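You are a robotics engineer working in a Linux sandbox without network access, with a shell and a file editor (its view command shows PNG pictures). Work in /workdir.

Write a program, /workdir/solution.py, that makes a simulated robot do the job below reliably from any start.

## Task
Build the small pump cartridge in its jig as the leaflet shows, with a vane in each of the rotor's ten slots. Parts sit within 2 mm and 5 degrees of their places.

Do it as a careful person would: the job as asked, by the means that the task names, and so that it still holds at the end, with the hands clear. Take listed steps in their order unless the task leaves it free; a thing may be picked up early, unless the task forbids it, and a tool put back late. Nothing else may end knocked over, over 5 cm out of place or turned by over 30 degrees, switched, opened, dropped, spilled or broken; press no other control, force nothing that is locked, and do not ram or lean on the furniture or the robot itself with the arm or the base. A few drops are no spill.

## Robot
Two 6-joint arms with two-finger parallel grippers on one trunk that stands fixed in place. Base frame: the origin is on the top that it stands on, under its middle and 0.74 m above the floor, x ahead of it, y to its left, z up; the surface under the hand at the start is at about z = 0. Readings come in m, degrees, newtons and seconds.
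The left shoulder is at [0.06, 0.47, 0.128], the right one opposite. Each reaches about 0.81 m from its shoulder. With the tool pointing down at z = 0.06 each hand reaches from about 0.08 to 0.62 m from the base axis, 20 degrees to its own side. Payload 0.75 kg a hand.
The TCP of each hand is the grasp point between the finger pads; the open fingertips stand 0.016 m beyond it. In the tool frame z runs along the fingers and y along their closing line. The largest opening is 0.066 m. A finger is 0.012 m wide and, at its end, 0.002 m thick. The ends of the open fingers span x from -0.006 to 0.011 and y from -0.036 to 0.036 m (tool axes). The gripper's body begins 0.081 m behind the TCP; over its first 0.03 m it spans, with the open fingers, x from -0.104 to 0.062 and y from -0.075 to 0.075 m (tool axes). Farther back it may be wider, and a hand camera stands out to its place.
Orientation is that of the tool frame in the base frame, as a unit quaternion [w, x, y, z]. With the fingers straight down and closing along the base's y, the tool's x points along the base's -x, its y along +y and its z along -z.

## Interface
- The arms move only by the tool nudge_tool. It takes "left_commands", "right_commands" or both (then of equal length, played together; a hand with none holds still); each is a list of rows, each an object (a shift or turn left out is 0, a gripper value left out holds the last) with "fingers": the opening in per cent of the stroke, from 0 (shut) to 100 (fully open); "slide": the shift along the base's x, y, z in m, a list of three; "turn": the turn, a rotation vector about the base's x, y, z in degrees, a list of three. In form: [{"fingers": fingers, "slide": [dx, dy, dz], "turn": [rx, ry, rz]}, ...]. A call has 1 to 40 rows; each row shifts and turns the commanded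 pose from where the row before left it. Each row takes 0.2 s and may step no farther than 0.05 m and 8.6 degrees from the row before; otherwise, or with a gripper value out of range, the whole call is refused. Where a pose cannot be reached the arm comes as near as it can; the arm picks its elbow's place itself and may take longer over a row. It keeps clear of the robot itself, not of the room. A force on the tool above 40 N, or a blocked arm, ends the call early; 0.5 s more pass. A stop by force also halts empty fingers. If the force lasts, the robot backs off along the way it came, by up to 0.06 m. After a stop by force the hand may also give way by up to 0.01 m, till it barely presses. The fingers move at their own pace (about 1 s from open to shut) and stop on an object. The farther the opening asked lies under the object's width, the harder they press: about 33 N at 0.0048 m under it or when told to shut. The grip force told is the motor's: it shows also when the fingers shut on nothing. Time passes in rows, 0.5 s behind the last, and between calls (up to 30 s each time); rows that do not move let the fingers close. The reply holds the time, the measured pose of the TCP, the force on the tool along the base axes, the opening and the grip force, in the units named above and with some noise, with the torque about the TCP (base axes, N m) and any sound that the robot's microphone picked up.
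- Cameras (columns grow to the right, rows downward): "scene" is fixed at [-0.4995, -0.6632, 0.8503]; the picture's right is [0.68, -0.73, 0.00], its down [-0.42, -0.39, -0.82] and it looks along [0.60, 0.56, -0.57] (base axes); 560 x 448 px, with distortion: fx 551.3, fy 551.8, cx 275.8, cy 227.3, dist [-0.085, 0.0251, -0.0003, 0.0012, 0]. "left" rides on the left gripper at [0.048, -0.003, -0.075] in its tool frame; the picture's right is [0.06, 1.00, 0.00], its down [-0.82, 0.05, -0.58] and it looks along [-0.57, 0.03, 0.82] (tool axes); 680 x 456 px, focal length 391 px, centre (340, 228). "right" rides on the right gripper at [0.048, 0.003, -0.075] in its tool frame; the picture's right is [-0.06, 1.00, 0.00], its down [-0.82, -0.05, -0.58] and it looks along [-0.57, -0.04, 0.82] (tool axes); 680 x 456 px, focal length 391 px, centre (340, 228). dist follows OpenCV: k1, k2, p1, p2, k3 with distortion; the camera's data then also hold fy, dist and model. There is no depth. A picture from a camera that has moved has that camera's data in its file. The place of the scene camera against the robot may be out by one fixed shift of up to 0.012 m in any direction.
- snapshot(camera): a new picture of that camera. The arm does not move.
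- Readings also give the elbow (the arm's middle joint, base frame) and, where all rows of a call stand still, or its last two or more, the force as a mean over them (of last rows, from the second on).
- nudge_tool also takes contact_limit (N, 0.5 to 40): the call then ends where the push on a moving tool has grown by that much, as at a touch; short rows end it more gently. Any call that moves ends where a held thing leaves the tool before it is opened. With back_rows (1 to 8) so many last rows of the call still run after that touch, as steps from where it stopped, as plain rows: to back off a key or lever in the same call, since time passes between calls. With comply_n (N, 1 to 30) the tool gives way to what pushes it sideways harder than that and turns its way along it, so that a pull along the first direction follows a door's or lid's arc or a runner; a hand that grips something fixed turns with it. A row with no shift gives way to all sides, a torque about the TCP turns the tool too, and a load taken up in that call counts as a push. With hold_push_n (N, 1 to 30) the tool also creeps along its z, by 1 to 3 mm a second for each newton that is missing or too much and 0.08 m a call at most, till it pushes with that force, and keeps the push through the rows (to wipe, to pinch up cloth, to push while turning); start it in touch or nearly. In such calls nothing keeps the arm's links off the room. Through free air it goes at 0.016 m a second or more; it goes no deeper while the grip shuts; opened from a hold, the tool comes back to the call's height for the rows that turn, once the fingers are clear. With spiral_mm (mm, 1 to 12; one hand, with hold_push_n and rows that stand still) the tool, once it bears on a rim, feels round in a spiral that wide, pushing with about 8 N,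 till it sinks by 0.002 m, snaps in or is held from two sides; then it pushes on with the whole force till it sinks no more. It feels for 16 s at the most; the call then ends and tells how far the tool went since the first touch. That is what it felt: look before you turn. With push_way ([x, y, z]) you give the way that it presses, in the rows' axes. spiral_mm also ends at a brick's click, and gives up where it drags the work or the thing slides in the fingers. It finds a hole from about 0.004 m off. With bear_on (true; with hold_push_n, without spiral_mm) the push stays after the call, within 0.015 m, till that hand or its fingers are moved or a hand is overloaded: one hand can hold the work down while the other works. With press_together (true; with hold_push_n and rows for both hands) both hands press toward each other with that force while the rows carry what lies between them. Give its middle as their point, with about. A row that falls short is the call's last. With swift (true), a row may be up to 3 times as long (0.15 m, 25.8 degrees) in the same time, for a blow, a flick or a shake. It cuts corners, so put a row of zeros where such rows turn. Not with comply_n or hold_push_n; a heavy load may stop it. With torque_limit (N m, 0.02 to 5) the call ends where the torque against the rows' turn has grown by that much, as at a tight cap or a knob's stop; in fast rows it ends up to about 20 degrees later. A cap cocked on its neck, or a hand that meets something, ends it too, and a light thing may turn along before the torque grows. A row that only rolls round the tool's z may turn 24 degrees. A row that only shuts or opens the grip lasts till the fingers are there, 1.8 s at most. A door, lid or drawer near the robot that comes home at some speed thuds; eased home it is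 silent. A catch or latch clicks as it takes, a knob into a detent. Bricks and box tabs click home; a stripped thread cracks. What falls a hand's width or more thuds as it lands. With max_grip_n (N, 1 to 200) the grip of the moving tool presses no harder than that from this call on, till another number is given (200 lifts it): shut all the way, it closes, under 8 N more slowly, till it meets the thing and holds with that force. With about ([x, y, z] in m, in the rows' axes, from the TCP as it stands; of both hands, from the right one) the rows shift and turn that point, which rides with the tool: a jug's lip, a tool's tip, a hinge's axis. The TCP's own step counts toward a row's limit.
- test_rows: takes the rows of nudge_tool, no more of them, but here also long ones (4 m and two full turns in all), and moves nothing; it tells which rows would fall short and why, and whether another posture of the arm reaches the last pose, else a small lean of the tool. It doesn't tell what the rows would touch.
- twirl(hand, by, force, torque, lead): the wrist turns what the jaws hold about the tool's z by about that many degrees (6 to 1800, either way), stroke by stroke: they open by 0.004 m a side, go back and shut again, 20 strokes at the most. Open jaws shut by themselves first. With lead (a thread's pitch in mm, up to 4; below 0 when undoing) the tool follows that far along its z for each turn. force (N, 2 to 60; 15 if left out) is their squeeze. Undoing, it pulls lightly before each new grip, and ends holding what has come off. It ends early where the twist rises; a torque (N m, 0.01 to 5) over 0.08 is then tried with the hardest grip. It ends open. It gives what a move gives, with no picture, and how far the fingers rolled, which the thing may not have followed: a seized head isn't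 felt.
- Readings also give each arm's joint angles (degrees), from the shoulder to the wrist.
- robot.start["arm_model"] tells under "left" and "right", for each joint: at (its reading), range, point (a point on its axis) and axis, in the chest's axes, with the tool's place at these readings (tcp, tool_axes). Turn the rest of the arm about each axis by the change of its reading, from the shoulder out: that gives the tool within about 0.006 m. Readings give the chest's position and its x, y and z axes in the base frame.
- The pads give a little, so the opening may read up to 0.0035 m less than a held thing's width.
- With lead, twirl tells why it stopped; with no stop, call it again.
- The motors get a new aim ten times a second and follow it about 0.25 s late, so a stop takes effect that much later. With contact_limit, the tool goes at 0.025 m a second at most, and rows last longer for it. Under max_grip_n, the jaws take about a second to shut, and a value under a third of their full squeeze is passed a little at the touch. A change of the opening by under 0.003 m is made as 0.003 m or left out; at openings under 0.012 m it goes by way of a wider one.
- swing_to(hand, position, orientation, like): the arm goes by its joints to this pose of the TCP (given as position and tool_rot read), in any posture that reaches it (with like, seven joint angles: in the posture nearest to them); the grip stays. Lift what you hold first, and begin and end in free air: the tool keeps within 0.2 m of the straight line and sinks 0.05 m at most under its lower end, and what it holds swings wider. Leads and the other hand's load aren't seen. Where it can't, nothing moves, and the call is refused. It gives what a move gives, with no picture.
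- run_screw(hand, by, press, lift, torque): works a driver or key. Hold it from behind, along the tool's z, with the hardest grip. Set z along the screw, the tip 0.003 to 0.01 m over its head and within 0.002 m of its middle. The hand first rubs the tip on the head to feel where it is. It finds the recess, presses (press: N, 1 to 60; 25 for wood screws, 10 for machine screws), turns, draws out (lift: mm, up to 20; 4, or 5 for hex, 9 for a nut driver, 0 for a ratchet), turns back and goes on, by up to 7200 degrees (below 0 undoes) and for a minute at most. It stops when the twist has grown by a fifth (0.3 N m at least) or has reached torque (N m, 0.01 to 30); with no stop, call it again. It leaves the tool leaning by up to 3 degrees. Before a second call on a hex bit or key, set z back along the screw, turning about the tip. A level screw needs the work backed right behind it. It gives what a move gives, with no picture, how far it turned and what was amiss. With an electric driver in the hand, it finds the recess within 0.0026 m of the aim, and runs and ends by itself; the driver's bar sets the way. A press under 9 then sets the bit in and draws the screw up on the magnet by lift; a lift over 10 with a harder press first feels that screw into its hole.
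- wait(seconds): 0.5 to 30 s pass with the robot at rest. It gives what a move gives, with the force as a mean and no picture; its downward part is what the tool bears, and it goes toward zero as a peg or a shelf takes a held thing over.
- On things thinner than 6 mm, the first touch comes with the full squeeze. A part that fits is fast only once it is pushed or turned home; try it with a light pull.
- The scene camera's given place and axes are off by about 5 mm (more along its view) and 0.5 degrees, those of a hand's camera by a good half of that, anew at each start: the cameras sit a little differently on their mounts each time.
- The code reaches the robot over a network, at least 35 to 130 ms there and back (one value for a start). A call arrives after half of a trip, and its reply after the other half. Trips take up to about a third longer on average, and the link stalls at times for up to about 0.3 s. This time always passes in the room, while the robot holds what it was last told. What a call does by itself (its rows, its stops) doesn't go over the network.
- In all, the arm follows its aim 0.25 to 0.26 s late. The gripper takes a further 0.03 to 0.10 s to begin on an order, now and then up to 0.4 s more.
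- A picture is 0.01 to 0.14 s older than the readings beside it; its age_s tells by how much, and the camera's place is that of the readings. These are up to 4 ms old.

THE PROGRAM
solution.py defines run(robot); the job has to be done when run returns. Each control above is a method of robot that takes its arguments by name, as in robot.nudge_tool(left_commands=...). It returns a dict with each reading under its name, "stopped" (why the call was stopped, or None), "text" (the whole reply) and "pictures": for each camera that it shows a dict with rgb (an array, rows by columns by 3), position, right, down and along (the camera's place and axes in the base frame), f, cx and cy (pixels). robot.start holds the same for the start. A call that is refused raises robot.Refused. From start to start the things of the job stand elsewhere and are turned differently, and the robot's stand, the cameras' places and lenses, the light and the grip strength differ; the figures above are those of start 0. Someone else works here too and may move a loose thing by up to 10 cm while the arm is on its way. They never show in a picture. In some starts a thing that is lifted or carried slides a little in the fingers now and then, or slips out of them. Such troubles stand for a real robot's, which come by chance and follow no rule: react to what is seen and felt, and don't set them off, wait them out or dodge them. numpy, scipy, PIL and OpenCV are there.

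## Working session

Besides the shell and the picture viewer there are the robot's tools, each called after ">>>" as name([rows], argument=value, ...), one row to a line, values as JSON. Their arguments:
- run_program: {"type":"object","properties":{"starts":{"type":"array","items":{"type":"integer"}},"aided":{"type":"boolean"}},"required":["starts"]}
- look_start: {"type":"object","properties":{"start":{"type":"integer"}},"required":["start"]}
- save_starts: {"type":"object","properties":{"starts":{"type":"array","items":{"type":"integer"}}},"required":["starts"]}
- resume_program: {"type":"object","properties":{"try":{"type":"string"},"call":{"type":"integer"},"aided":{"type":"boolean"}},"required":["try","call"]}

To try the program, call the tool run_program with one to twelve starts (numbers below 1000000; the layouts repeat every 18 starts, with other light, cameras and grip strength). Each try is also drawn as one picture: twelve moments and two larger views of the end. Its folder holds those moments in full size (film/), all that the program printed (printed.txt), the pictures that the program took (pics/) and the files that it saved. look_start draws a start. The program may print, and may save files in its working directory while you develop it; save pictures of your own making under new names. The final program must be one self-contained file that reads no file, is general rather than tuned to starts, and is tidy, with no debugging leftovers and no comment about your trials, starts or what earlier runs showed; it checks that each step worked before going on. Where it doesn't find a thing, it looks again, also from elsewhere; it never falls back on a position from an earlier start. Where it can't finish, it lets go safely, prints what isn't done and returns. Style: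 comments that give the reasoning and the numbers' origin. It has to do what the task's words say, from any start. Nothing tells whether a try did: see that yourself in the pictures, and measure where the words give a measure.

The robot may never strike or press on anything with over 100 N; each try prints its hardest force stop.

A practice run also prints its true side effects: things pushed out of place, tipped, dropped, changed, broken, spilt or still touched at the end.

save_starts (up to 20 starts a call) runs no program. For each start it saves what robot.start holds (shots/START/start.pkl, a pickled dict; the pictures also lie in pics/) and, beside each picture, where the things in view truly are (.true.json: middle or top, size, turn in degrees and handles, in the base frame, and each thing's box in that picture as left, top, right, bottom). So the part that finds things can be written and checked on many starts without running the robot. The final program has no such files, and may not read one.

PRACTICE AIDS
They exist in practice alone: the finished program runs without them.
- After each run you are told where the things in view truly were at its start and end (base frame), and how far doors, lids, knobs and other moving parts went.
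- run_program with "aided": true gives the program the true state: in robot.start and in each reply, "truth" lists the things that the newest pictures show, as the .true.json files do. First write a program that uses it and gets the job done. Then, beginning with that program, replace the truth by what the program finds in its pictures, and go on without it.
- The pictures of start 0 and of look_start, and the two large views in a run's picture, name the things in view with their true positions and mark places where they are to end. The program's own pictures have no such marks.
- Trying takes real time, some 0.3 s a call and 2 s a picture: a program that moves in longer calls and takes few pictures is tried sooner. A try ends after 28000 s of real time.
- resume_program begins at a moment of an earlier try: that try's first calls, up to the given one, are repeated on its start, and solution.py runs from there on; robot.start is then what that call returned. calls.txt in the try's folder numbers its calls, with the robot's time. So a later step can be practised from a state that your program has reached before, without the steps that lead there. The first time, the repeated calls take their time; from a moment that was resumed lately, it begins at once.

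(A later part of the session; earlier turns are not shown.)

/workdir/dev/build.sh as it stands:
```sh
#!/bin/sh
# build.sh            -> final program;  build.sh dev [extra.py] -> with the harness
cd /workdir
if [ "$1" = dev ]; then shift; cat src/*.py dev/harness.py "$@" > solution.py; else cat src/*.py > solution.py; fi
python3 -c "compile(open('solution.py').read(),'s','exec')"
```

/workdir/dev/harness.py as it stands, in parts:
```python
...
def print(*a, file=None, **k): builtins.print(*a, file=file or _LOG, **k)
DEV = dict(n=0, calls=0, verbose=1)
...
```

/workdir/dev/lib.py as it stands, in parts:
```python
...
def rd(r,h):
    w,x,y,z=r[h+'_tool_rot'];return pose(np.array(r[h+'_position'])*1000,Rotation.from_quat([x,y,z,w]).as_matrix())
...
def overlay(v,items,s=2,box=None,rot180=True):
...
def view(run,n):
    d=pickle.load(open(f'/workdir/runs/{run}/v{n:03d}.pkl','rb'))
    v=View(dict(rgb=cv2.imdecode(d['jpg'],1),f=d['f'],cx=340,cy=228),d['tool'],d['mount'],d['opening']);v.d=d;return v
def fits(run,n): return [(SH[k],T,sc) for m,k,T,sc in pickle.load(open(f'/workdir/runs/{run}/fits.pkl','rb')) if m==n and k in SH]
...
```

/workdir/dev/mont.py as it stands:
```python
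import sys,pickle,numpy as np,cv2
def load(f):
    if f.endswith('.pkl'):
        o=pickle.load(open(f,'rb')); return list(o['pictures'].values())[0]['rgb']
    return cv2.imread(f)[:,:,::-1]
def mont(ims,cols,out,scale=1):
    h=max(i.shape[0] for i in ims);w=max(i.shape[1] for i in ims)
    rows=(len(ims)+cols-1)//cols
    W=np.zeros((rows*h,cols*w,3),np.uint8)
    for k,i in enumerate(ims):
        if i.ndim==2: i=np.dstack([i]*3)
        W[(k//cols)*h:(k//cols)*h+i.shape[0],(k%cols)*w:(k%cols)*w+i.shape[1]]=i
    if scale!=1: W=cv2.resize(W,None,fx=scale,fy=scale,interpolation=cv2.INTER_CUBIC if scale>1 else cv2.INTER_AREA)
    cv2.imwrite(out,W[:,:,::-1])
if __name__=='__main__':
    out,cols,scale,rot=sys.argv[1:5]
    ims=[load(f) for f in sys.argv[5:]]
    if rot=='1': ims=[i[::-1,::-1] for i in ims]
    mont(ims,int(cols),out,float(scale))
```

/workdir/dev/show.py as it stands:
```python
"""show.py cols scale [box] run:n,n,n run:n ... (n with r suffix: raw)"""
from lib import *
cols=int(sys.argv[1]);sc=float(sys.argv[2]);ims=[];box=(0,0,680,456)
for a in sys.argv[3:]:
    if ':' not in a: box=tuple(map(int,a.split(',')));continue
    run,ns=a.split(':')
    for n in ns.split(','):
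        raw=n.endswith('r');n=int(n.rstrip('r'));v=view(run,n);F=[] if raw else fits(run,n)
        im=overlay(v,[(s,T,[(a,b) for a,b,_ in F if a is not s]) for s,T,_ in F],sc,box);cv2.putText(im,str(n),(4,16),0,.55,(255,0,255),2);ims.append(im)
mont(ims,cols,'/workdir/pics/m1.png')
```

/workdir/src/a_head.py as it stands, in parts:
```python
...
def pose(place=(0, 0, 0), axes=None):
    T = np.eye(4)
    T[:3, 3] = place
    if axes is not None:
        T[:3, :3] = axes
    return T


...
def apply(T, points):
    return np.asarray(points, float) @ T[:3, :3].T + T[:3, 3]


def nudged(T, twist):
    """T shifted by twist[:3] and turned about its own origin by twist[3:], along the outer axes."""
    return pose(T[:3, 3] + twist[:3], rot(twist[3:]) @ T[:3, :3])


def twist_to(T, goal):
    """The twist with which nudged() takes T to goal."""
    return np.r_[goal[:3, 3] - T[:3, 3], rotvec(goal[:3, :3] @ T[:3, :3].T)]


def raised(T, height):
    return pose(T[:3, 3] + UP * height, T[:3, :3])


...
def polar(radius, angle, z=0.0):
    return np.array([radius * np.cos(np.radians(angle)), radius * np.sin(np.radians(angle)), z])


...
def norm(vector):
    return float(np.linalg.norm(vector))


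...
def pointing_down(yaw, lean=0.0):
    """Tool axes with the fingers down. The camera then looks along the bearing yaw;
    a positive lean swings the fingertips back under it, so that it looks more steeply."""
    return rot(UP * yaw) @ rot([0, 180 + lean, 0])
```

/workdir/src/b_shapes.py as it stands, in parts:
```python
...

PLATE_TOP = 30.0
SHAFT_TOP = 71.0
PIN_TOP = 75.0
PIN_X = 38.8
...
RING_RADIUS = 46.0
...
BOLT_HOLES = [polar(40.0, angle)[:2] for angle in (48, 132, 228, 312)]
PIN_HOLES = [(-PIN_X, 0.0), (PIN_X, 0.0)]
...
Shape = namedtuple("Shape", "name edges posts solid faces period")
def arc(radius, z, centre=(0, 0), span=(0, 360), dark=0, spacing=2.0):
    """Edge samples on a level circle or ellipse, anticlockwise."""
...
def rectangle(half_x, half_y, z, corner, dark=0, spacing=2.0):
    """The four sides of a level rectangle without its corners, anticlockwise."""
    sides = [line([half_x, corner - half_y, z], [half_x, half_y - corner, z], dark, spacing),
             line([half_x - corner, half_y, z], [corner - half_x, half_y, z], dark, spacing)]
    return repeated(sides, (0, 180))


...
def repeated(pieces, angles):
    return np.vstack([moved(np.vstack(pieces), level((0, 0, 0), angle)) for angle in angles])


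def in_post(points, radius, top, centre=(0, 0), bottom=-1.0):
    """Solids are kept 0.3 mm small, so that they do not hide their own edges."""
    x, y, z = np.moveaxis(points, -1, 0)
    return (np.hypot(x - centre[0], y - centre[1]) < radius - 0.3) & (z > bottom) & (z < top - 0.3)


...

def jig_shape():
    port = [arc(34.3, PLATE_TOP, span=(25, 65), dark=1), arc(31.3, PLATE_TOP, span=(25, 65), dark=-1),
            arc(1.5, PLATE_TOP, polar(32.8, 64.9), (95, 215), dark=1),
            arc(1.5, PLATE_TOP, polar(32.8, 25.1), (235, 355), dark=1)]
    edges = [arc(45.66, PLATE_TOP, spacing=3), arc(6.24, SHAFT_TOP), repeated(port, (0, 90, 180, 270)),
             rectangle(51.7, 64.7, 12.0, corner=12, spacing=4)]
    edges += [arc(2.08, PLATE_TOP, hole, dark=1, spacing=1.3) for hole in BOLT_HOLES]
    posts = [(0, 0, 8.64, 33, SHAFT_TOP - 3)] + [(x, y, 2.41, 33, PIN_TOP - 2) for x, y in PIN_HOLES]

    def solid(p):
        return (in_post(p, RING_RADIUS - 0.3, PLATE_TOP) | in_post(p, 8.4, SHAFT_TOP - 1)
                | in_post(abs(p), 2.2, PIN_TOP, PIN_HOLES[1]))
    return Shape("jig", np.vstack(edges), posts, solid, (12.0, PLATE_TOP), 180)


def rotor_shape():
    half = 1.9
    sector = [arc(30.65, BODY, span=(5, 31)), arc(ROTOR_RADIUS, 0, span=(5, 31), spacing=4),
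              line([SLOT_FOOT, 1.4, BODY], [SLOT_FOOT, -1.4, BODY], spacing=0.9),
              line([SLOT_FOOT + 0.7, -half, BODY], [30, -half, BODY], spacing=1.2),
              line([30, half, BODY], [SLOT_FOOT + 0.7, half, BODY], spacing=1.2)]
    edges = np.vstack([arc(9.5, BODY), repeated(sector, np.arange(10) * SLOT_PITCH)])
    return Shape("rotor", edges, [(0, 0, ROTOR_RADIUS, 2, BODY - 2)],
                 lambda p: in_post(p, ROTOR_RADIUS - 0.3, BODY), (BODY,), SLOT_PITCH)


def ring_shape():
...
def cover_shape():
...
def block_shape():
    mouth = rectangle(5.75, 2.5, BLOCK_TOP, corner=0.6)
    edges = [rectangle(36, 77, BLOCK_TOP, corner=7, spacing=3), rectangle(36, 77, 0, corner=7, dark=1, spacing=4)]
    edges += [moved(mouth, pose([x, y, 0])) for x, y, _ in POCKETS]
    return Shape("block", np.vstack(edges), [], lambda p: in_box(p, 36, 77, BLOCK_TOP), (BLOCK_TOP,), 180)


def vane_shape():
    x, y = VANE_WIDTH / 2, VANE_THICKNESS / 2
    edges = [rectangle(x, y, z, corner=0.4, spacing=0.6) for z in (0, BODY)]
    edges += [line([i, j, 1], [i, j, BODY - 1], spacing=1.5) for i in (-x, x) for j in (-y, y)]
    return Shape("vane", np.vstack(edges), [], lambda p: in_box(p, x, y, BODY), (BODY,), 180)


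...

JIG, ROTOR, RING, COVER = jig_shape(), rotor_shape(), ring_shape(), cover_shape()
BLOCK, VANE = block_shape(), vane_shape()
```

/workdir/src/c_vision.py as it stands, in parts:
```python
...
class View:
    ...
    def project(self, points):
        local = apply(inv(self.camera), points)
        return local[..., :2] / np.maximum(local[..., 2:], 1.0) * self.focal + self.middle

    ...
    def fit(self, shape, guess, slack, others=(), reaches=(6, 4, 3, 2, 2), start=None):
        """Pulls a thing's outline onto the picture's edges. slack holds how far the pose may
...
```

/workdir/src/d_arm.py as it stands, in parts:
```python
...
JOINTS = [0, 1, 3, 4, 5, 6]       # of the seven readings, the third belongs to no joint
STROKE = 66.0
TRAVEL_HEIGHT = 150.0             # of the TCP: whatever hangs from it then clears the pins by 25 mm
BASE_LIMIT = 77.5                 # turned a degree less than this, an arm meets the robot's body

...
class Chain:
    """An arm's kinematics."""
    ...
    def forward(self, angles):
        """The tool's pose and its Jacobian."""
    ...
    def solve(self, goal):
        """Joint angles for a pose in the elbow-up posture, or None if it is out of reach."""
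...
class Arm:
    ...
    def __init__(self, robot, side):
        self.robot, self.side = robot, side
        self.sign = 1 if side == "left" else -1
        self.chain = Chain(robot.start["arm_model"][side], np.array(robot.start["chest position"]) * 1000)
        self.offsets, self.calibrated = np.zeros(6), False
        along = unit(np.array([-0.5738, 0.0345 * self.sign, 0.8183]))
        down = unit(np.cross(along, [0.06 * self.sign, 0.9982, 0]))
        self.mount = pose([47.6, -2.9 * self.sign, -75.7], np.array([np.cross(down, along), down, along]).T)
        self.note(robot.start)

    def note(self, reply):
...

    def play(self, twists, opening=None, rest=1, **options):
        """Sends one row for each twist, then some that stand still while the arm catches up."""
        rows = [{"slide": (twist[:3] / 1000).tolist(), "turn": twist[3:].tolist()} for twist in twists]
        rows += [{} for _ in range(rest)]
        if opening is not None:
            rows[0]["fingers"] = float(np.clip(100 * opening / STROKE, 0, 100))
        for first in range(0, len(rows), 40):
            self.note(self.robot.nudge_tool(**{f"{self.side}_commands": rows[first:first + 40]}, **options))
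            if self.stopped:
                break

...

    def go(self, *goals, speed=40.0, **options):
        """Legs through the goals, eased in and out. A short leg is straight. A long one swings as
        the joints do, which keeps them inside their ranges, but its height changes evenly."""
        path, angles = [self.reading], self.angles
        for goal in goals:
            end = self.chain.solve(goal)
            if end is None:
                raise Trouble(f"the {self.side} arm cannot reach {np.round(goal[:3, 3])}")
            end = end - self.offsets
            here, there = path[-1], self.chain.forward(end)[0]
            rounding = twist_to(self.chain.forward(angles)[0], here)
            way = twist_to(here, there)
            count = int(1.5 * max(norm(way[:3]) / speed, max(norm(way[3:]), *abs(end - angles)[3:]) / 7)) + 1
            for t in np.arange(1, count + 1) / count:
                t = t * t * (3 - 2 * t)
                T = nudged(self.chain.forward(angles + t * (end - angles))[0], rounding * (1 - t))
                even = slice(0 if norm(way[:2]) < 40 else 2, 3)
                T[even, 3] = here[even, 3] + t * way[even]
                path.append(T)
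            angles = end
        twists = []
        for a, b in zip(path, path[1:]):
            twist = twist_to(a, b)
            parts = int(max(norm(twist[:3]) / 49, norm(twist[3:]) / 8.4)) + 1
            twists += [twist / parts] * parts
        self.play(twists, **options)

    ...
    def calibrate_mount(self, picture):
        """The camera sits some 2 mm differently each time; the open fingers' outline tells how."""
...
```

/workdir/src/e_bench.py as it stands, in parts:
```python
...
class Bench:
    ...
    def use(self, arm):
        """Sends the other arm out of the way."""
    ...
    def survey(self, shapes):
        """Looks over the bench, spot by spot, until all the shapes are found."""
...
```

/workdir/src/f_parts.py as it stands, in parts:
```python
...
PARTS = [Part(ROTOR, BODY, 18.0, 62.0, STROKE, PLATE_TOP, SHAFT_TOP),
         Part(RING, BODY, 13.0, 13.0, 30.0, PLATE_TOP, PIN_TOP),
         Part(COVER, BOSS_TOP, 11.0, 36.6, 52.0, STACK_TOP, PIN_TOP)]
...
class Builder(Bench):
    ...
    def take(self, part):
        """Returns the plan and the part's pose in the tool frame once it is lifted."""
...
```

```bash
cd /workdir && cat > dev/plot.py <<'EOF'
import numpy as np, cv2
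COL=[(200,0,0),(0,140,0),(0,0,220),(200,120,0),(160,0,160),(0,150,150)]
def plot(series,title='',size=(330,240),lines=True):
    W,H=size;im=np.full((H,W,3),255,np.uint8)
    X=np.concatenate([s[0] for s in series]);Y=np.concatenate([s[1] for s in series])
    x0,x1,y0,y1=X.min(),X.max()+1e-9,Y.min(),Y.max()+1e-9
    for k,(x,y) in enumerate(series):
        p=np.c_[10+(np.array(x)-x0)/(x1-x0)*(W-20),H-18-(np.array(y)-y0)/(y1-y0)*(H-40)].astype(np.int32)
        if lines: cv2.polylines(im,[p],False,COL[k%6],1,cv2.LINE_AA)
        for u in p: cv2.circle(im,tuple(map(int,u)),2 if not lines else 1,COL[k%6],-1)
    cv2.putText(im,'%s y[%.2f,%.2f]'%(title,y0,y1),(3,13),0,.42,(0,0,0),1);cv2.putText(im,'x[%.2f,%.2f]'%(x0,x1),(3,H-4),0,.4,(0,0,0),1)
    cv2.rectangle(im,(0,0),(W-1,H-1),(180,180,180));return im
EOF
cat > dev/i1.py <<'EOF'
from lib import *
from plot import plot
D=pickle.load(open('/workdir/runs/014_start0/out.pkl','rb'));st=D['start'];out={}
for h in('left','right'):
    ch=Chain(st['arm_model'][h],np.array(st['chest position'])*1000)
    QC=[];Q=[];TAU=[];QJ=[];E=[]
    for cmd,r in D['log']:
        QC.append(ch.solve(cmd[h]));q=ch.solve(rd(r,h));Q.append(q);QJ.append(np.array(r[h+'_joint angles'])[JOINTS])
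        J=ch.forward(q)[1];TAU.append(J[:3].T@np.array(r[h+'_force'])*180/np.pi/1000+J[3:].T@np.array(r[h+'_wrist_torque']));E.append(twist_to(cmd[h],rd(r,h)))
    out[h]=[np.array(a) for a in(QC,Q,TAU,QJ,E)]
pickle.dump(out,open('/workdir/dev/id.pkl','wb'))
QC,Q,TAU,QJ,E=out['right'];ims=[]
for j in range(6):
    s=slice(48*j,48*j+48);ims.append(plot([(QC[s,j]-QC[0,j],Q[s,j]-QC[0,j])],'q%d vs cmd'%j,(250,220)))
for j in range(6): ims.append(plot([(np.arange(288),Q[:,j]-QC[:,j])],'q-cmd %d'%j,(250,220)))
for j in range(6): ims.append(plot([(Q[:,j]-QC[:,j],TAU[:,j])],'tau vs q-cmd %d'%j,(250,220),False))
QC,Q,TAU,QJ,E=out['left']
for j in range(6): ims.append(plot([(Q[:,j]-QC[:,j],TAU[:,j])],'L tau vs q-cmd %d'%j,(250,220),False))
mont(ims,6,'/workdir/pics/m1.png')
print((Q-QJ).std(0))
EOF
cd dev && python3 i1.py
```

```text
[0.04 0.04 0.05 0.05 0.06 0.06]
```

View /workdir/pics/m1.png

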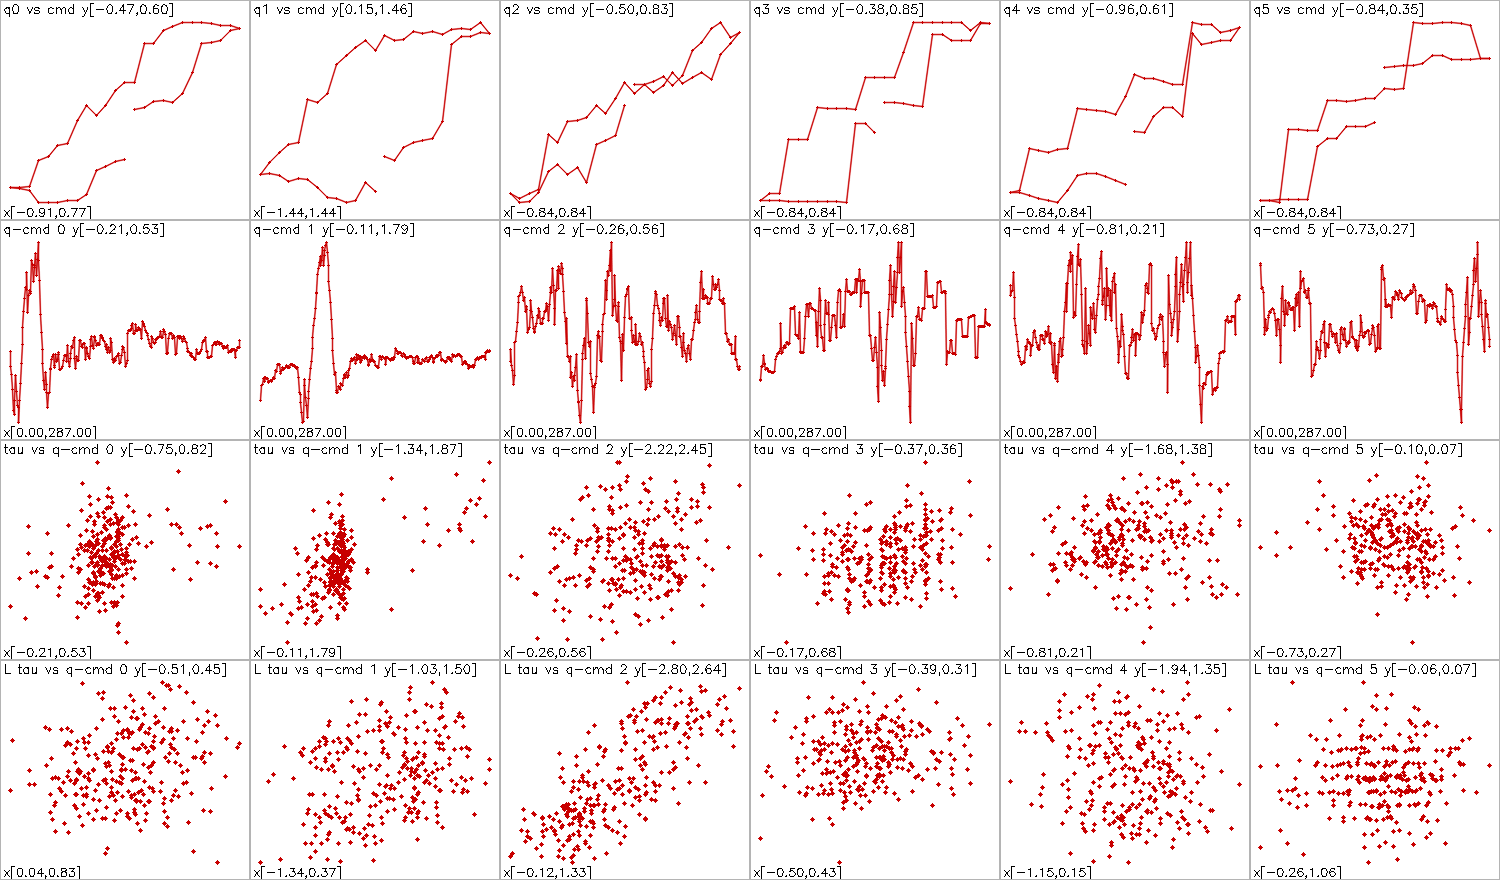

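```bash
cd /workdir/dev && cat > i2.py <<'EOF'
from lib import *
from plot import plot
out=pickle.load(open('id.pkl','rb'))
QC,Q,TAU,QJ,E=out['right'];ims=[];n=np.arange(288)
ims.append(plot([(n,E[:,j]-E[:,j].mean()) for j in range(3)],'pos err xyz',(1500,260)))
ims.append(plot([(n,E[:,j]-E[:,j].mean()) for j in range(3,6)],'ang err',(1500,220)))
D=Q-QC;D-=D.mean(0)
ims.append(plot([(n,D[:,j]) for j in (2,3,4)],'q-cmd 2,3,4',(1500,260)))
mont(ims,1,'/workdir/pics/m1.png')
print(np.corrcoef(np.diff(D[100:],axis=0).T))
print(np.diff(E[240:],axis=0).std(0), np.diff(D[240:],axis=0).std(0))
print(np.c_[D,E][250:275])
EOF
python3 i2.py
```

```text
[[ 1.   -0.02  0.1  -0.48 -0.04  0.41]
 [-0.02  1.   -0.74  0.03  0.66 -0.08]
 [ 0.1  -0.74  1.   -0.02 -0.69  0.07]
 [-0.48  0.03 -0.02  1.    0.04 -0.34]
 [-0.04  0.66 -0.69  0.04  1.   -0.06]
 [ 0.41 -0.08  0.07 -0.34 -0.06  1.  ]]
[0.13 0.1  0.06 0.04 0.04 0.12] [0.02 0.02 0.04 0.05 0.05 0.12]
[[-0.05  0.01  0.13  0.02 -0.26 -0.51 -1.    1.3  -6.   -0.2   0.33  0.63]
 [-0.05  0.01  0.13  0.02 -0.26 -0.58 -1.    1.3  -6.   -0.21  0.32  0.7 ]
 [-0.05  0.01  0.13  0.02 -0.26 -0.51 -1.    1.3  -6.   -0.2   0.33  0.63]
 [-0.   -0.07  0.23 -0.06 -0.38 -0.22 -1.1   1.3  -5.9  -0.13  0.26  0.4 ]
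 [ 0.   -0.05  0.19 -0.06 -0.36 -0.14 -1.1   1.4  -5.8  -0.13  0.27  0.33]
 [ 0.01 -0.04  0.17 -0.06 -0.35 -0.06 -1.1   1.5  -5.8  -0.13  0.28  0.26]
 [ 0.01 -0.04  0.17 -0.06 -0.35  0.01 -1.1   1.5  -5.8  -0.12  0.29  0.19]
 [ 0.   -0.05  0.19 -0.06 -0.36  0.07 -1.1   1.4  -5.8  -0.12  0.31  0.12]
 [ 0.   -0.06  0.18 -0.06 -0.34  0.14 -1.1   1.4  -5.7  -0.12  0.32  0.05]
 [ 0.01 -0.07  0.19 -0.06 -0.35  0.22 -1.2   1.4  -5.7  -0.11  0.33 -0.02]
 [ 0.01 -0.12  0.21  0.03 -0.21 -0.15 -1.7   1.   -5.5  -0.19  0.4   0.33]
 [ 0.   -0.09  0.16  0.03 -0.18 -0.08 -1.6   1.1  -5.4  -0.18  0.41  0.26]
 [ 0.01 -0.08  0.12  0.03 -0.15 -0.01 -1.6   1.2  -5.3  -0.18  0.42  0.19]
 [ 0.01 -0.09  0.12  0.04 -0.15 -0.01 -1.6   1.2  -5.2  -0.17  0.43  0.19]
 [ 0.01 -0.09  0.12  0.04 -0.15  0.06 -1.6   1.2  -5.2  -0.17  0.44  0.12]
 [-0.01 -0.08  0.1   0.04 -0.14  0.12 -1.5   1.2  -5.2  -0.16  0.45  0.05]
 [-0.01 -0.1   0.13  0.04 -0.15  0.18 -1.5   1.1  -5.2  -0.16  0.46 -0.02]
 [-0.01 -0.08  0.1   0.04 -0.14  0.26 -1.5   1.2  -5.2  -0.16  0.47 -0.08]
 [-0.01 -0.08  0.1   0.04 -0.14  0.33 -1.5   1.2  -5.2  -0.15  0.48 -0.15]
 [-0.01 -0.01 -0.03 -0.16  0.03  0.2  -0.9   0.9  -5.1  -0.35  0.34  0.01]
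 [-0.01 -0.01 -0.03 -0.16  0.03  0.27 -0.9   0.9  -5.1  -0.34  0.35 -0.05]
 [-0.    0.   -0.07 -0.16  0.06  0.35 -0.9   1.   -5.   -0.34  0.37 -0.12]
 [-0.    0.   -0.07 -0.16  0.06  0.42 -0.9   1.   -5.   -0.34  0.38 -0.19]
 [-0.03 -0.01 -0.06 -0.01  0.02  0.   -1.1   1.2  -4.9  -0.25  0.42  0.16]
 [-0.02  0.   -0.08 -0.01  0.03  0.08 -1.1   1.3  -4.9  -0.25  0.43  0.09]]
```

View /workdir/pics/m1.png

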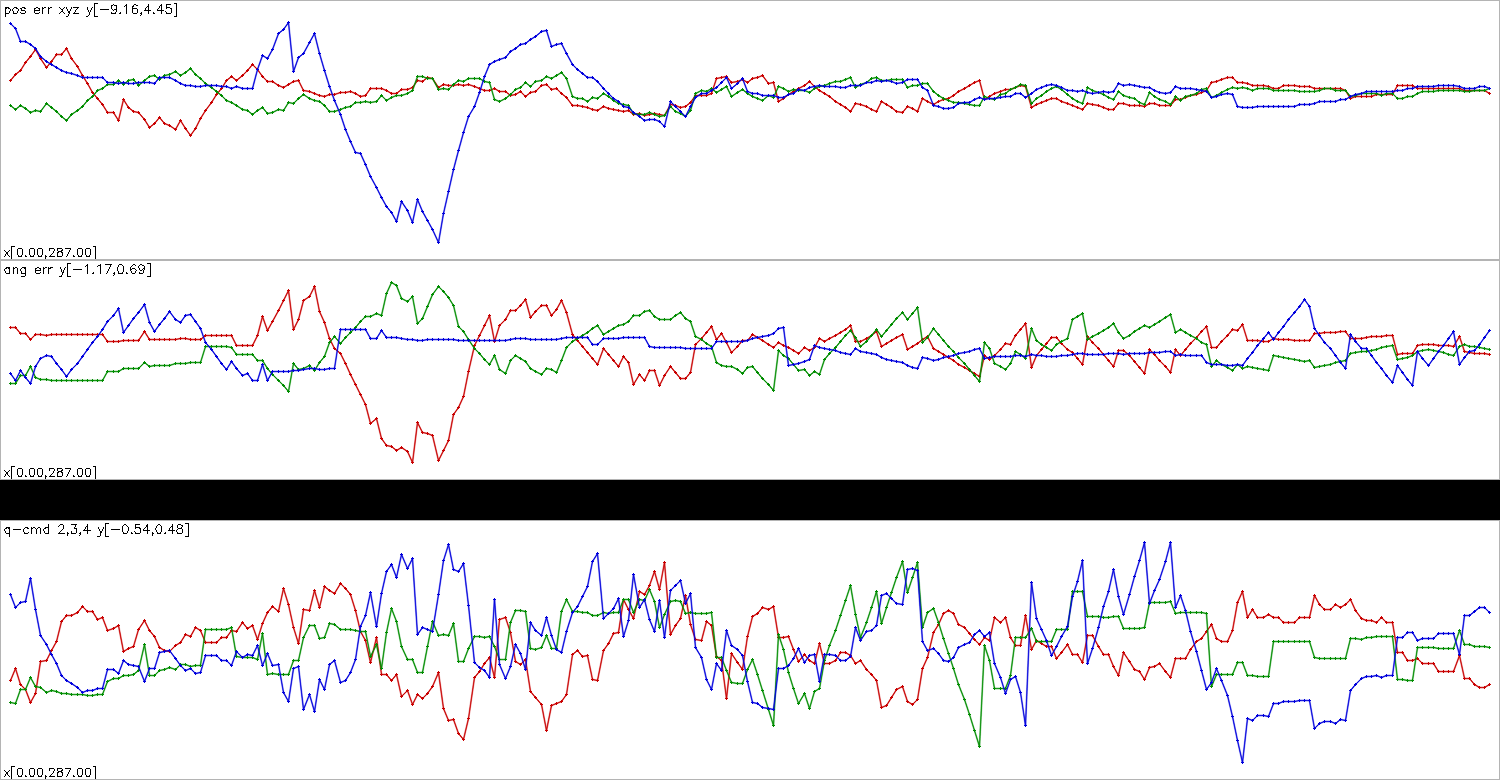

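```bash
cd /workdir/dev && cat > i3.py <<'EOF'
from lib import *
out=pickle.load(open('id.pkl','rb'));D=pickle.load(open('/workdir/runs/014_start0/out.pkl','rb'));st=D['start']
h='left';QC,Q,TAU,QJ,E=out[h];ch=Chain(st['arm_model'][h],np.array(st['chest position'])*1000)
J=np.array([ch.forward(q)[1] for q in Q[1:]])
dC=np.diff(QC,axis=0);dQ=np.diff(Q,axis=0);size=np.linalg.norm(np.einsum('nij,nj->ni',J,dC)[:,:3],axis=1)
def rep(name,pred):
    r=np.einsum('nij,nj->ni',J,dQ-pred)
    print(name,'all',r.std(0),'small',r[size<1.5].std(0),'big',r[size>3].std(0))
rep('naive',dC);rep('none',0*dC)
def model(x):
    c,d,k=x[:6],abs(x[6:12]),x[12:18]
    e=QC[1:]-Q[:-1]-c   # wanted minus actual
    inside=np.clip(e,-d,d)
    return e-inside+k*inside
x0=np.r_[(QC-Q).mean(0),[.2,.6,.35,.2,.25,.25],np.full(6,.1)]
s=least_squares(lambda x:(model(x)-dQ).ravel(),x0);print(s.x.reshape(3,6));rep('play',model(s.x));print((model(s.x)-dQ).std(0))
# general linear regression in task space: move = A*(lag) + B*(command)
lag=np.einsum('nij,nj->ni',J,(QC-Q)[:-1]-(QC-Q).mean(0));c=np.einsum('nij,nj->ni',J,dC);m=np.einsum('nij,nj->ni',J,dQ)
X=np.c_[lag,c];A=np.linalg.lstsq(X,m,rcond=None)[0];print('linear',(m-X@A).std(0));print(A.T)
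EOF
python3 i3.py
```

```text
naive all [0.81 0.84 1.64 0.2  0.16 0.13] small [0.56 0.51 0.78 0.12 0.08 0.1 ] big [1.11 1.22 2.74 0.32 0.24 0.16]
none all [1.13 0.94 1.67 0.18 0.17 0.12] small [0.41 0.38 0.48 0.1  0.1  0.11] big [2.03 1.65 3.08 0.29 0.28 0.13]
[[-0.45  0.43 -0.62  0.05  0.48 -0.39]
 [ 0.22  0.67  0.54  0.27  0.37  0.4 ]
 [ 0.18  0.06  0.17  0.18  0.25  0.2 ]]
play all [0.46 0.4  0.47 0.12 0.11 0.1 ] small [0.32 0.29 0.35 0.09 0.08 0.08] big [0.67 0.57 0.65 0.16 0.15 0.12]
[0.08 0.06 0.1  0.1  0.14 0.13]
linear [0.5  0.47 0.83 0.13 0.12 0.09]
[[ 0.37  0.06 -0.03 -0.17 -0.18  0.3   0.65  0.1  -0.07  0.04 -0.47  0.23]
 [ 0.1   0.34  0.07  0.46 -0.    0.28  0.03  0.56  0.07  0.48  0.05 -0.18]
 [ 0.07 -0.19  0.29  0.27  0.26  0.15  0.24 -0.2   0.53  0.83 -0.1   0.13]
 [-0.    0.02  0.02  0.32 -0.02  0.13 -0.03  0.02  0.03  0.35 -0.1  -0.12]
 [ 0.01  0.01  0.01 -0.    0.29 -0.05 -0.03  0.01  0.02 -0.04  0.62 -0.12]
 [ 0.02  0.    0.01 -0.01  0.01  0.29  0.01  0.    0.   -0.08 -0.08  0.42]]
```

```bash
cd /workdir && python3 dev/show.py 3 0.75 013_start0:19r,28r,29r 013_start6:19r,27r,28r
```

```text
(no output)
```

View /workdir/pics/m1.png

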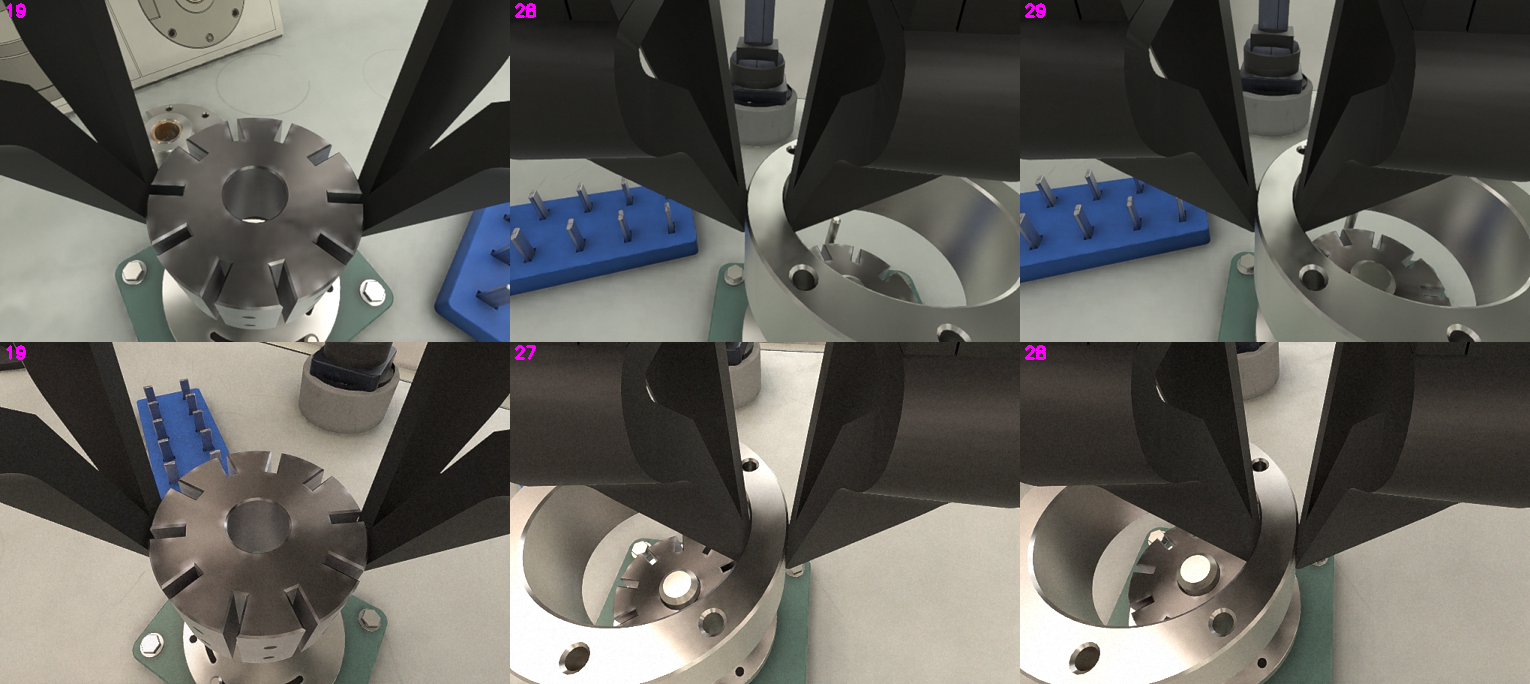

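```bash
cd /workdir && python3 - <<'EOF'
import re
p='src/b_shapes.py';s=open(p).read()
s=s.replace("PLATE_TOP = 30.0\nSHAFT_TOP = 71.0\n","JIG_TOP = 14.0\nPLATE_TOP = 32.0\nSHAFT_TOP = 73.0\n").replace("PIN_TOP = 75.0","PIN_TOP = 77.0")
s=s.replace("rectangle(51.7, 64.7, 12.0, corner=12","rectangle(51.7, 64.7, JIG_TOP, corner=12").replace("(12.0, PLATE_TOP), 180)","(JIG_TOP, PLATE_TOP), 180)")
s=s.replace("(0, 0, 8.64, 33, SHAFT_TOP - 3)] + [(x, y, 2.41, 33, PIN_TOP - 2)","(0, 0, 8.64, PLATE_TOP + 3, SHAFT_TOP - 3)]\n    posts += [(x, y, 2.41, PLATE_TOP + 3, PIN_TOP - 2)")
open(p,'w').write(s)
EOF
python3 dev/show.py 2 4 240,130,440,270 013_start6:22r 013_start0:23r; grep -n "PIN_TOP" src/b_shapes.py
```

```text
9:PIN_TOP = 77.0
85:    posts += [(x, y, 2.41, PLATE_TOP + 3, PIN_TOP - 2) for x, y in PIN_HOLES]
89:                | in_post(abs(p), 2.2, PIN_TOP, PIN_HOLES[1]))
```

View /workdir/pics/m1.png

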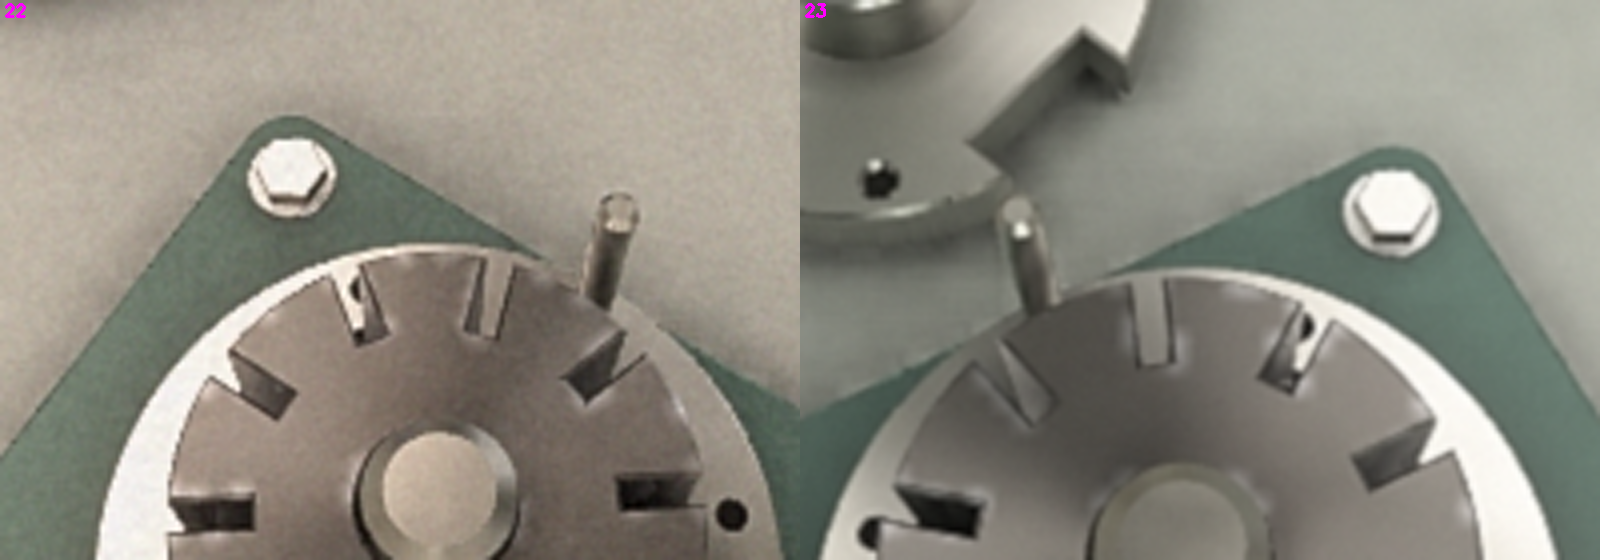

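```bash
cd /workdir/dev && python3 - <<'EOF'
from lib import *
import json
for t in json.load(open(glob.glob('/workdir/shots/0/pics/*scene*.true.json')[0]))['things'] if isinstance(json.load(open(glob.glob('/workdir/shots/0/pics/*scene*.true.json')[0])),dict) else json.load(open(glob.glob('/workdir/shots/0/pics/*scene*.true.json')[0])):
    if 'vane' not in t['name'] or t is None or 'block' in t['name']: print({k:v for k,v in t.items() if k!='box'})
    elif not globals().get('done'): print(t);done=1
ims=[]
for run,n in(('013_start6',22),('013_start0',23),('013_start6',14),('013_start0',14)):
    v=view(run,n);J=[T for s,T,_ in fits(run,n) if s is JIG][0]@pose([0,0,-2])
    J=v.fit(JIG,J,[3,3,3,1,1,1],[(ROTOR,J@pose([0,0,32]))] if n>20 else []).pose
    for x in(-PIN_X,PIN_X):
        u=v.project(apply(J,[x,0,75.]));b=(int(u[0])-14,int(u[1])-14,int(u[0])+14,int(u[1])+14)
        if min(b)<0 or b[2]>679 or b[3]>455: continue
        sh=[Shape('p',arc(r,z,(x,0),spacing=.7),[],lambda p:np.zeros(p.shape[:-1],bool),(),360) for r,z in((1.6,75),(2.41,73.5))]
        ims.append(overlay(v,[(s,J) for s in sh],8,b));ims.append(overlay(v,[],8,b))
mont(ims,6,'/workdir/pics/m1.png')
EOF
```

```text
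{'name': 'slotted rotor', 'centre': [0.333, 0.179, 0.017], 'size': [0.062, 0.062, 0.034], 'yaw': 109.0, 'tilt': 0, 'foot_top_z': [0.0, 0.034]}
{'name': 'small cam ring', 'centre': [0.122, 0.123, 0.017], 'size': [0.092, 0.092, 0.034], 'yaw': 135.0, 'tilt': 0, 'foot_top_z': [0.0, 0.034]}
{'name': 'inlet cover', 'centre': [0.39, 0.047, 0.014], 'size': [0.088, 0.092, 0.028], 'yaw': 22.0, 'tilt': 0, 'foot_top_z': [0.0, 0.028]}
{'name': 'small vane', 'centre': [0.156, -0.067, 0.021], 'size': [0.01, 0.003, 0.034], 'yaw': 19.0, 'tilt': 0, 'foot_top_z': [0.004, 0.038], 'box': [281, 299, 283, 310]}
{'name': 'outlet plate', 'centre': [0.27, 0.05, 0.041], 'size': [0.092, 0.092, 0.069], 'yaw': -90.0, 'tilt': 0, 'foot_top_z': [0.006, 0.075]}
{'name': 'leaflet', 'centre': [0.573, 0.087, 0.133], 'size': [0.42, 0.193, 0.265], 'yaw': -91.0, 'tilt': 0, 'foot_top_z': [0.0, 0.265]}
{'name': 'vane block', 'centre': [0.193, -0.118, 0.008], 'size': [0.154, 0.072, 0.016], 'yaw': -71.0, 'tilt': 0, 'foot_top_z': [0.0, 0.016]}
```

View /workdir/pics/m1.png

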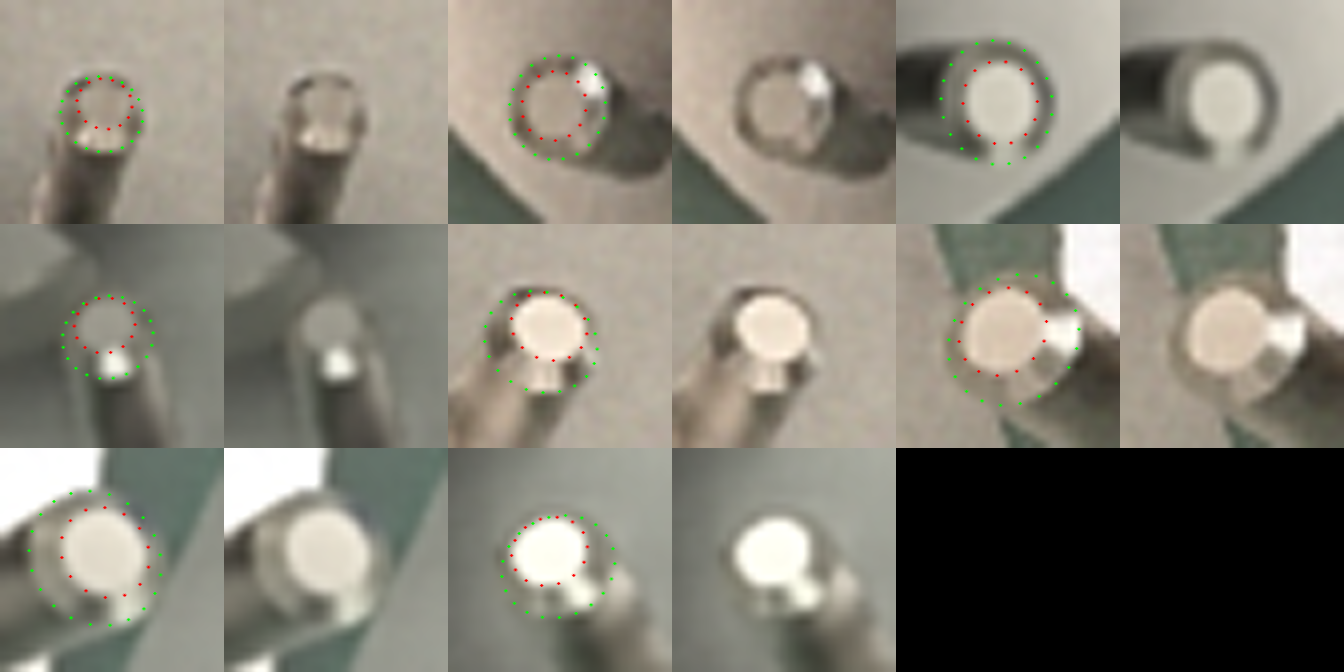

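```bash
cd /workdir && python3 - <<'EOF'
p='src/b_shapes.py';s=open(p).read()
s=s.replace("PIN_TOP = 77.0","PIN_TOP = 75.0")
old=s[s.index("def jig_shape():"):s.index("def rotor_shape():")]
new='''def plate_shape():
    port = [arc(34.3, PLATE_TOP, span=(25, 65), dark=1), arc(31.3, PLATE_TOP, span=(25, 65), dark=-1),
            arc(1.5, PLATE_TOP, polar(32.8, 64.9), (95, 215), dark=1),
            arc(1.5, PLATE_TOP, polar(32.8, 25.1), (235, 355), dark=1)]
    edges = [arc(45.66, PLATE_TOP, spacing=3), arc(6.24, SHAFT_TOP), repeated(port, (0, 90, 180, 270))]
    edges += [arc(2.08, PLATE_TOP, hole, dark=1, spacing=1.3) for hole in BOLT_HOLES]
    edges += [arc(1.6, PIN_TOP, pin, spacing=1.2) for pin in PIN_HOLES]
    posts = [(0, 0, 8.64, PLATE_TOP + 3, SHAFT_TOP - 3)]
    posts += [(x, y, 2.41, PLATE_TOP + 3, PIN_TOP - 2) for x, y in PIN_HOLES]

    def solid(p):
        return (in_post(p, RING_RADIUS - 0.3, PLATE_TOP) | in_post(p, 8.4, SHAFT_TOP - 1)
                | in_post(abs(p), 2.2, PIN_TOP - 1, PIN_HOLES[1]))
    return Shape("plate", np.vstack(edges), posts, solid, (PLATE_TOP,), 180)


def jig_shape():
    """The plate with the jig's foot. The plate can turn a little in it, so this is only for finding it."""
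    foot = rectangle(51.7, 64.7, JIG_TOP, corner=12, spacing=4)
    return PLATE._replace(name="jig", edges=np.vstack([PLATE.edges, foot]), faces=(JIG_TOP, PLATE_TOP))


'''
s=s.replace(old,new).replace("JIG, ROTOR, RING, COVER = jig_shape(), rotor_shape(), ring_shape(), cover_shape()\nBLOCK, VANE = block_shape(), vane_shape()",
"PLATE, ROTOR, RING, COVER = plate_shape(), rotor_shape(), ring_shape(), cover_shape()\nJIG, BLOCK, VANE = jig_shape(), block_shape(), vane_shape()")
open(p,'w').write(s)

p='src/d_arm.py';s=open(p).read()
s=s.replace('''BASE_LIMIT = 77.5 ''','''# Friction: a moving joint trails its command by this much, and rests while the command is nearer.
PLAY = np.array([0.18, 0.63, 0.45, 0.22, 0.28, 0.32])
BASE_LIMIT = 77.5 ''')
s=s.replace("self.offsets, self.calibrated = np.zeros(6), False","self.offsets, self.calibrated = np.zeros(6), False\n        self.lead = np.zeros(6)   # how far each joint's command is ahead of it, apart from the sag")
old=s[s.index("    def play(self"):s.index("    def go(self")]
new='''    def in_joints(self, twists):
        return np.linalg.solve(self.chain.forward(self.angles)[1], np.transpose(twists)).T

    def play(self, twists, opening=None, rest=1, touching=False, **options):
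        """Sends one row for each twist, then some that stand still while the arm catches up.
        In touch with something the lead can grow past the play: that excess is what presses."""
        rows = [{"slide": (twist[:3] / 1000).tolist(), "turn": twist[3:].tolist()} for twist in twists]
        rows += [{} for _ in range(rest)]
        if opening is not None:
            rows[0]["fingers"] = float(np.clip(100 * opening / STROKE, 0, 100))
        before = self.reading
        for first in range(0, len(rows), 40):
            self.note(self.robot.nudge_tool(**{f"{self.side}_commands": rows[first:first + 40]}, **options))
            if self.stopped:
                break
        steps = self.in_joints(np.reshape(twists, (-1, 6)))
        went = self.in_joints(twist_to(before, self.reading))
        if self.stopped:
            self.lead = np.zeros(6)
        elif touching:
            self.lead += steps.sum(0) - went
        elif abs(steps).sum(0).max() < 3:
            lead = np.clip(self.lead + steps.sum(0) - went, -1.2 * PLAY, 1.2 * PLAY)
            self.lead = np.where(abs(went) > 0.25, (lead + PLAY * np.sign(went)) / 2, lead)
        else:
            for step in steps:
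                self.lead = np.clip(self.lead + step, -PLAY, PLAY)

    def creep(self, goal, step=6.0, **options):
        """A short, straight move. Its first row takes up the play of the joints that have to move."""
        miss = twist_to(self.pose, goal)
        lead = np.clip(5 * self.in_joints(miss), -PLAY, PLAY)
        slack = self.chain.forward(self.angles)[1] @ (lead - self.lead)
        count = int(max(norm(miss[:3]) / step, norm(miss[3:]) / 3)) + 1
        parts = int(norm(slack[:3]) / 20) + 1
        self.play([slack / parts] * parts + [miss / count] * count, **options)

    def shift(self, way, step=8.0, **options):
        self.creep(nudged(self.pose, np.r_[way, 0, 0, 0]), step, **options)

'''
s=s.replace(old,new)
open(p,'w').write(s)
EOF
cat > dev/x5.py <<'EOF'

def run(robot):
    b=Builder(robot);L,R=b.arms;rng=np.random.default_rng(0);out={};log=[]
    def trial(a,G,mode):
        a.go(nudged(G,np.r_[rng.normal(size=2)*30,30,0,0,0]),raised(G,12),speed=20);E=[]
        def mv(goal):
            m=twist_to(a.pose,goal)
            if mode!='full':
                m[3:]*=0.5 if norm(m[3:])>.5 else 0
                m[2]=m[2] if abs(m[2])>1.5 else 0
            T0,l0=a.reading,a.lead.copy()
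            a.creep(nudged(a.pose,m));E.append(twist_to(goal,a.pose));log.append((a.side,mode,a.in_joints(m),a.in_joints(twist_to(T0,a.reading)),l0))
        mv(raised(G,5))
        for i in range(5): mv(G)
        for i in range(4): G=raised(G,-3);mv(G)
        return E
    try:
        DEV['verbose']=0
        for a in b.arms:a.calibrate_mount(robot.start['pictures'][a.side])
        b.survey([JIG,ROTOR])
        b.use(R)
        for k in range(12):
            mode=['full','lazy'][k%2]
            out.setdefault('R'+mode,[]).append(trial(R,pose([270+rng.normal()*20,[20,100][k//2%2],140],pointing_down(rng.uniform(40,80))),mode))
        plan,held,view=b.take(PARTS[0]);a=plan.arm
        for k in range(12):
            mode=['full','lazy'][k%2]
            out.setdefault('load'+mode,[]).append(trial(a,pose([270+rng.normal()*20,[50,150][k//2%2],160],pointing_down(rng.uniform(-80,-40))),mode))
    except Exception: print(traceback.format_exc())
    pickle.dump((out,log),open('out.pkl','wb'))
EOF
dev/build.sh dev dev/x5.py
```

```text
(no output)
```

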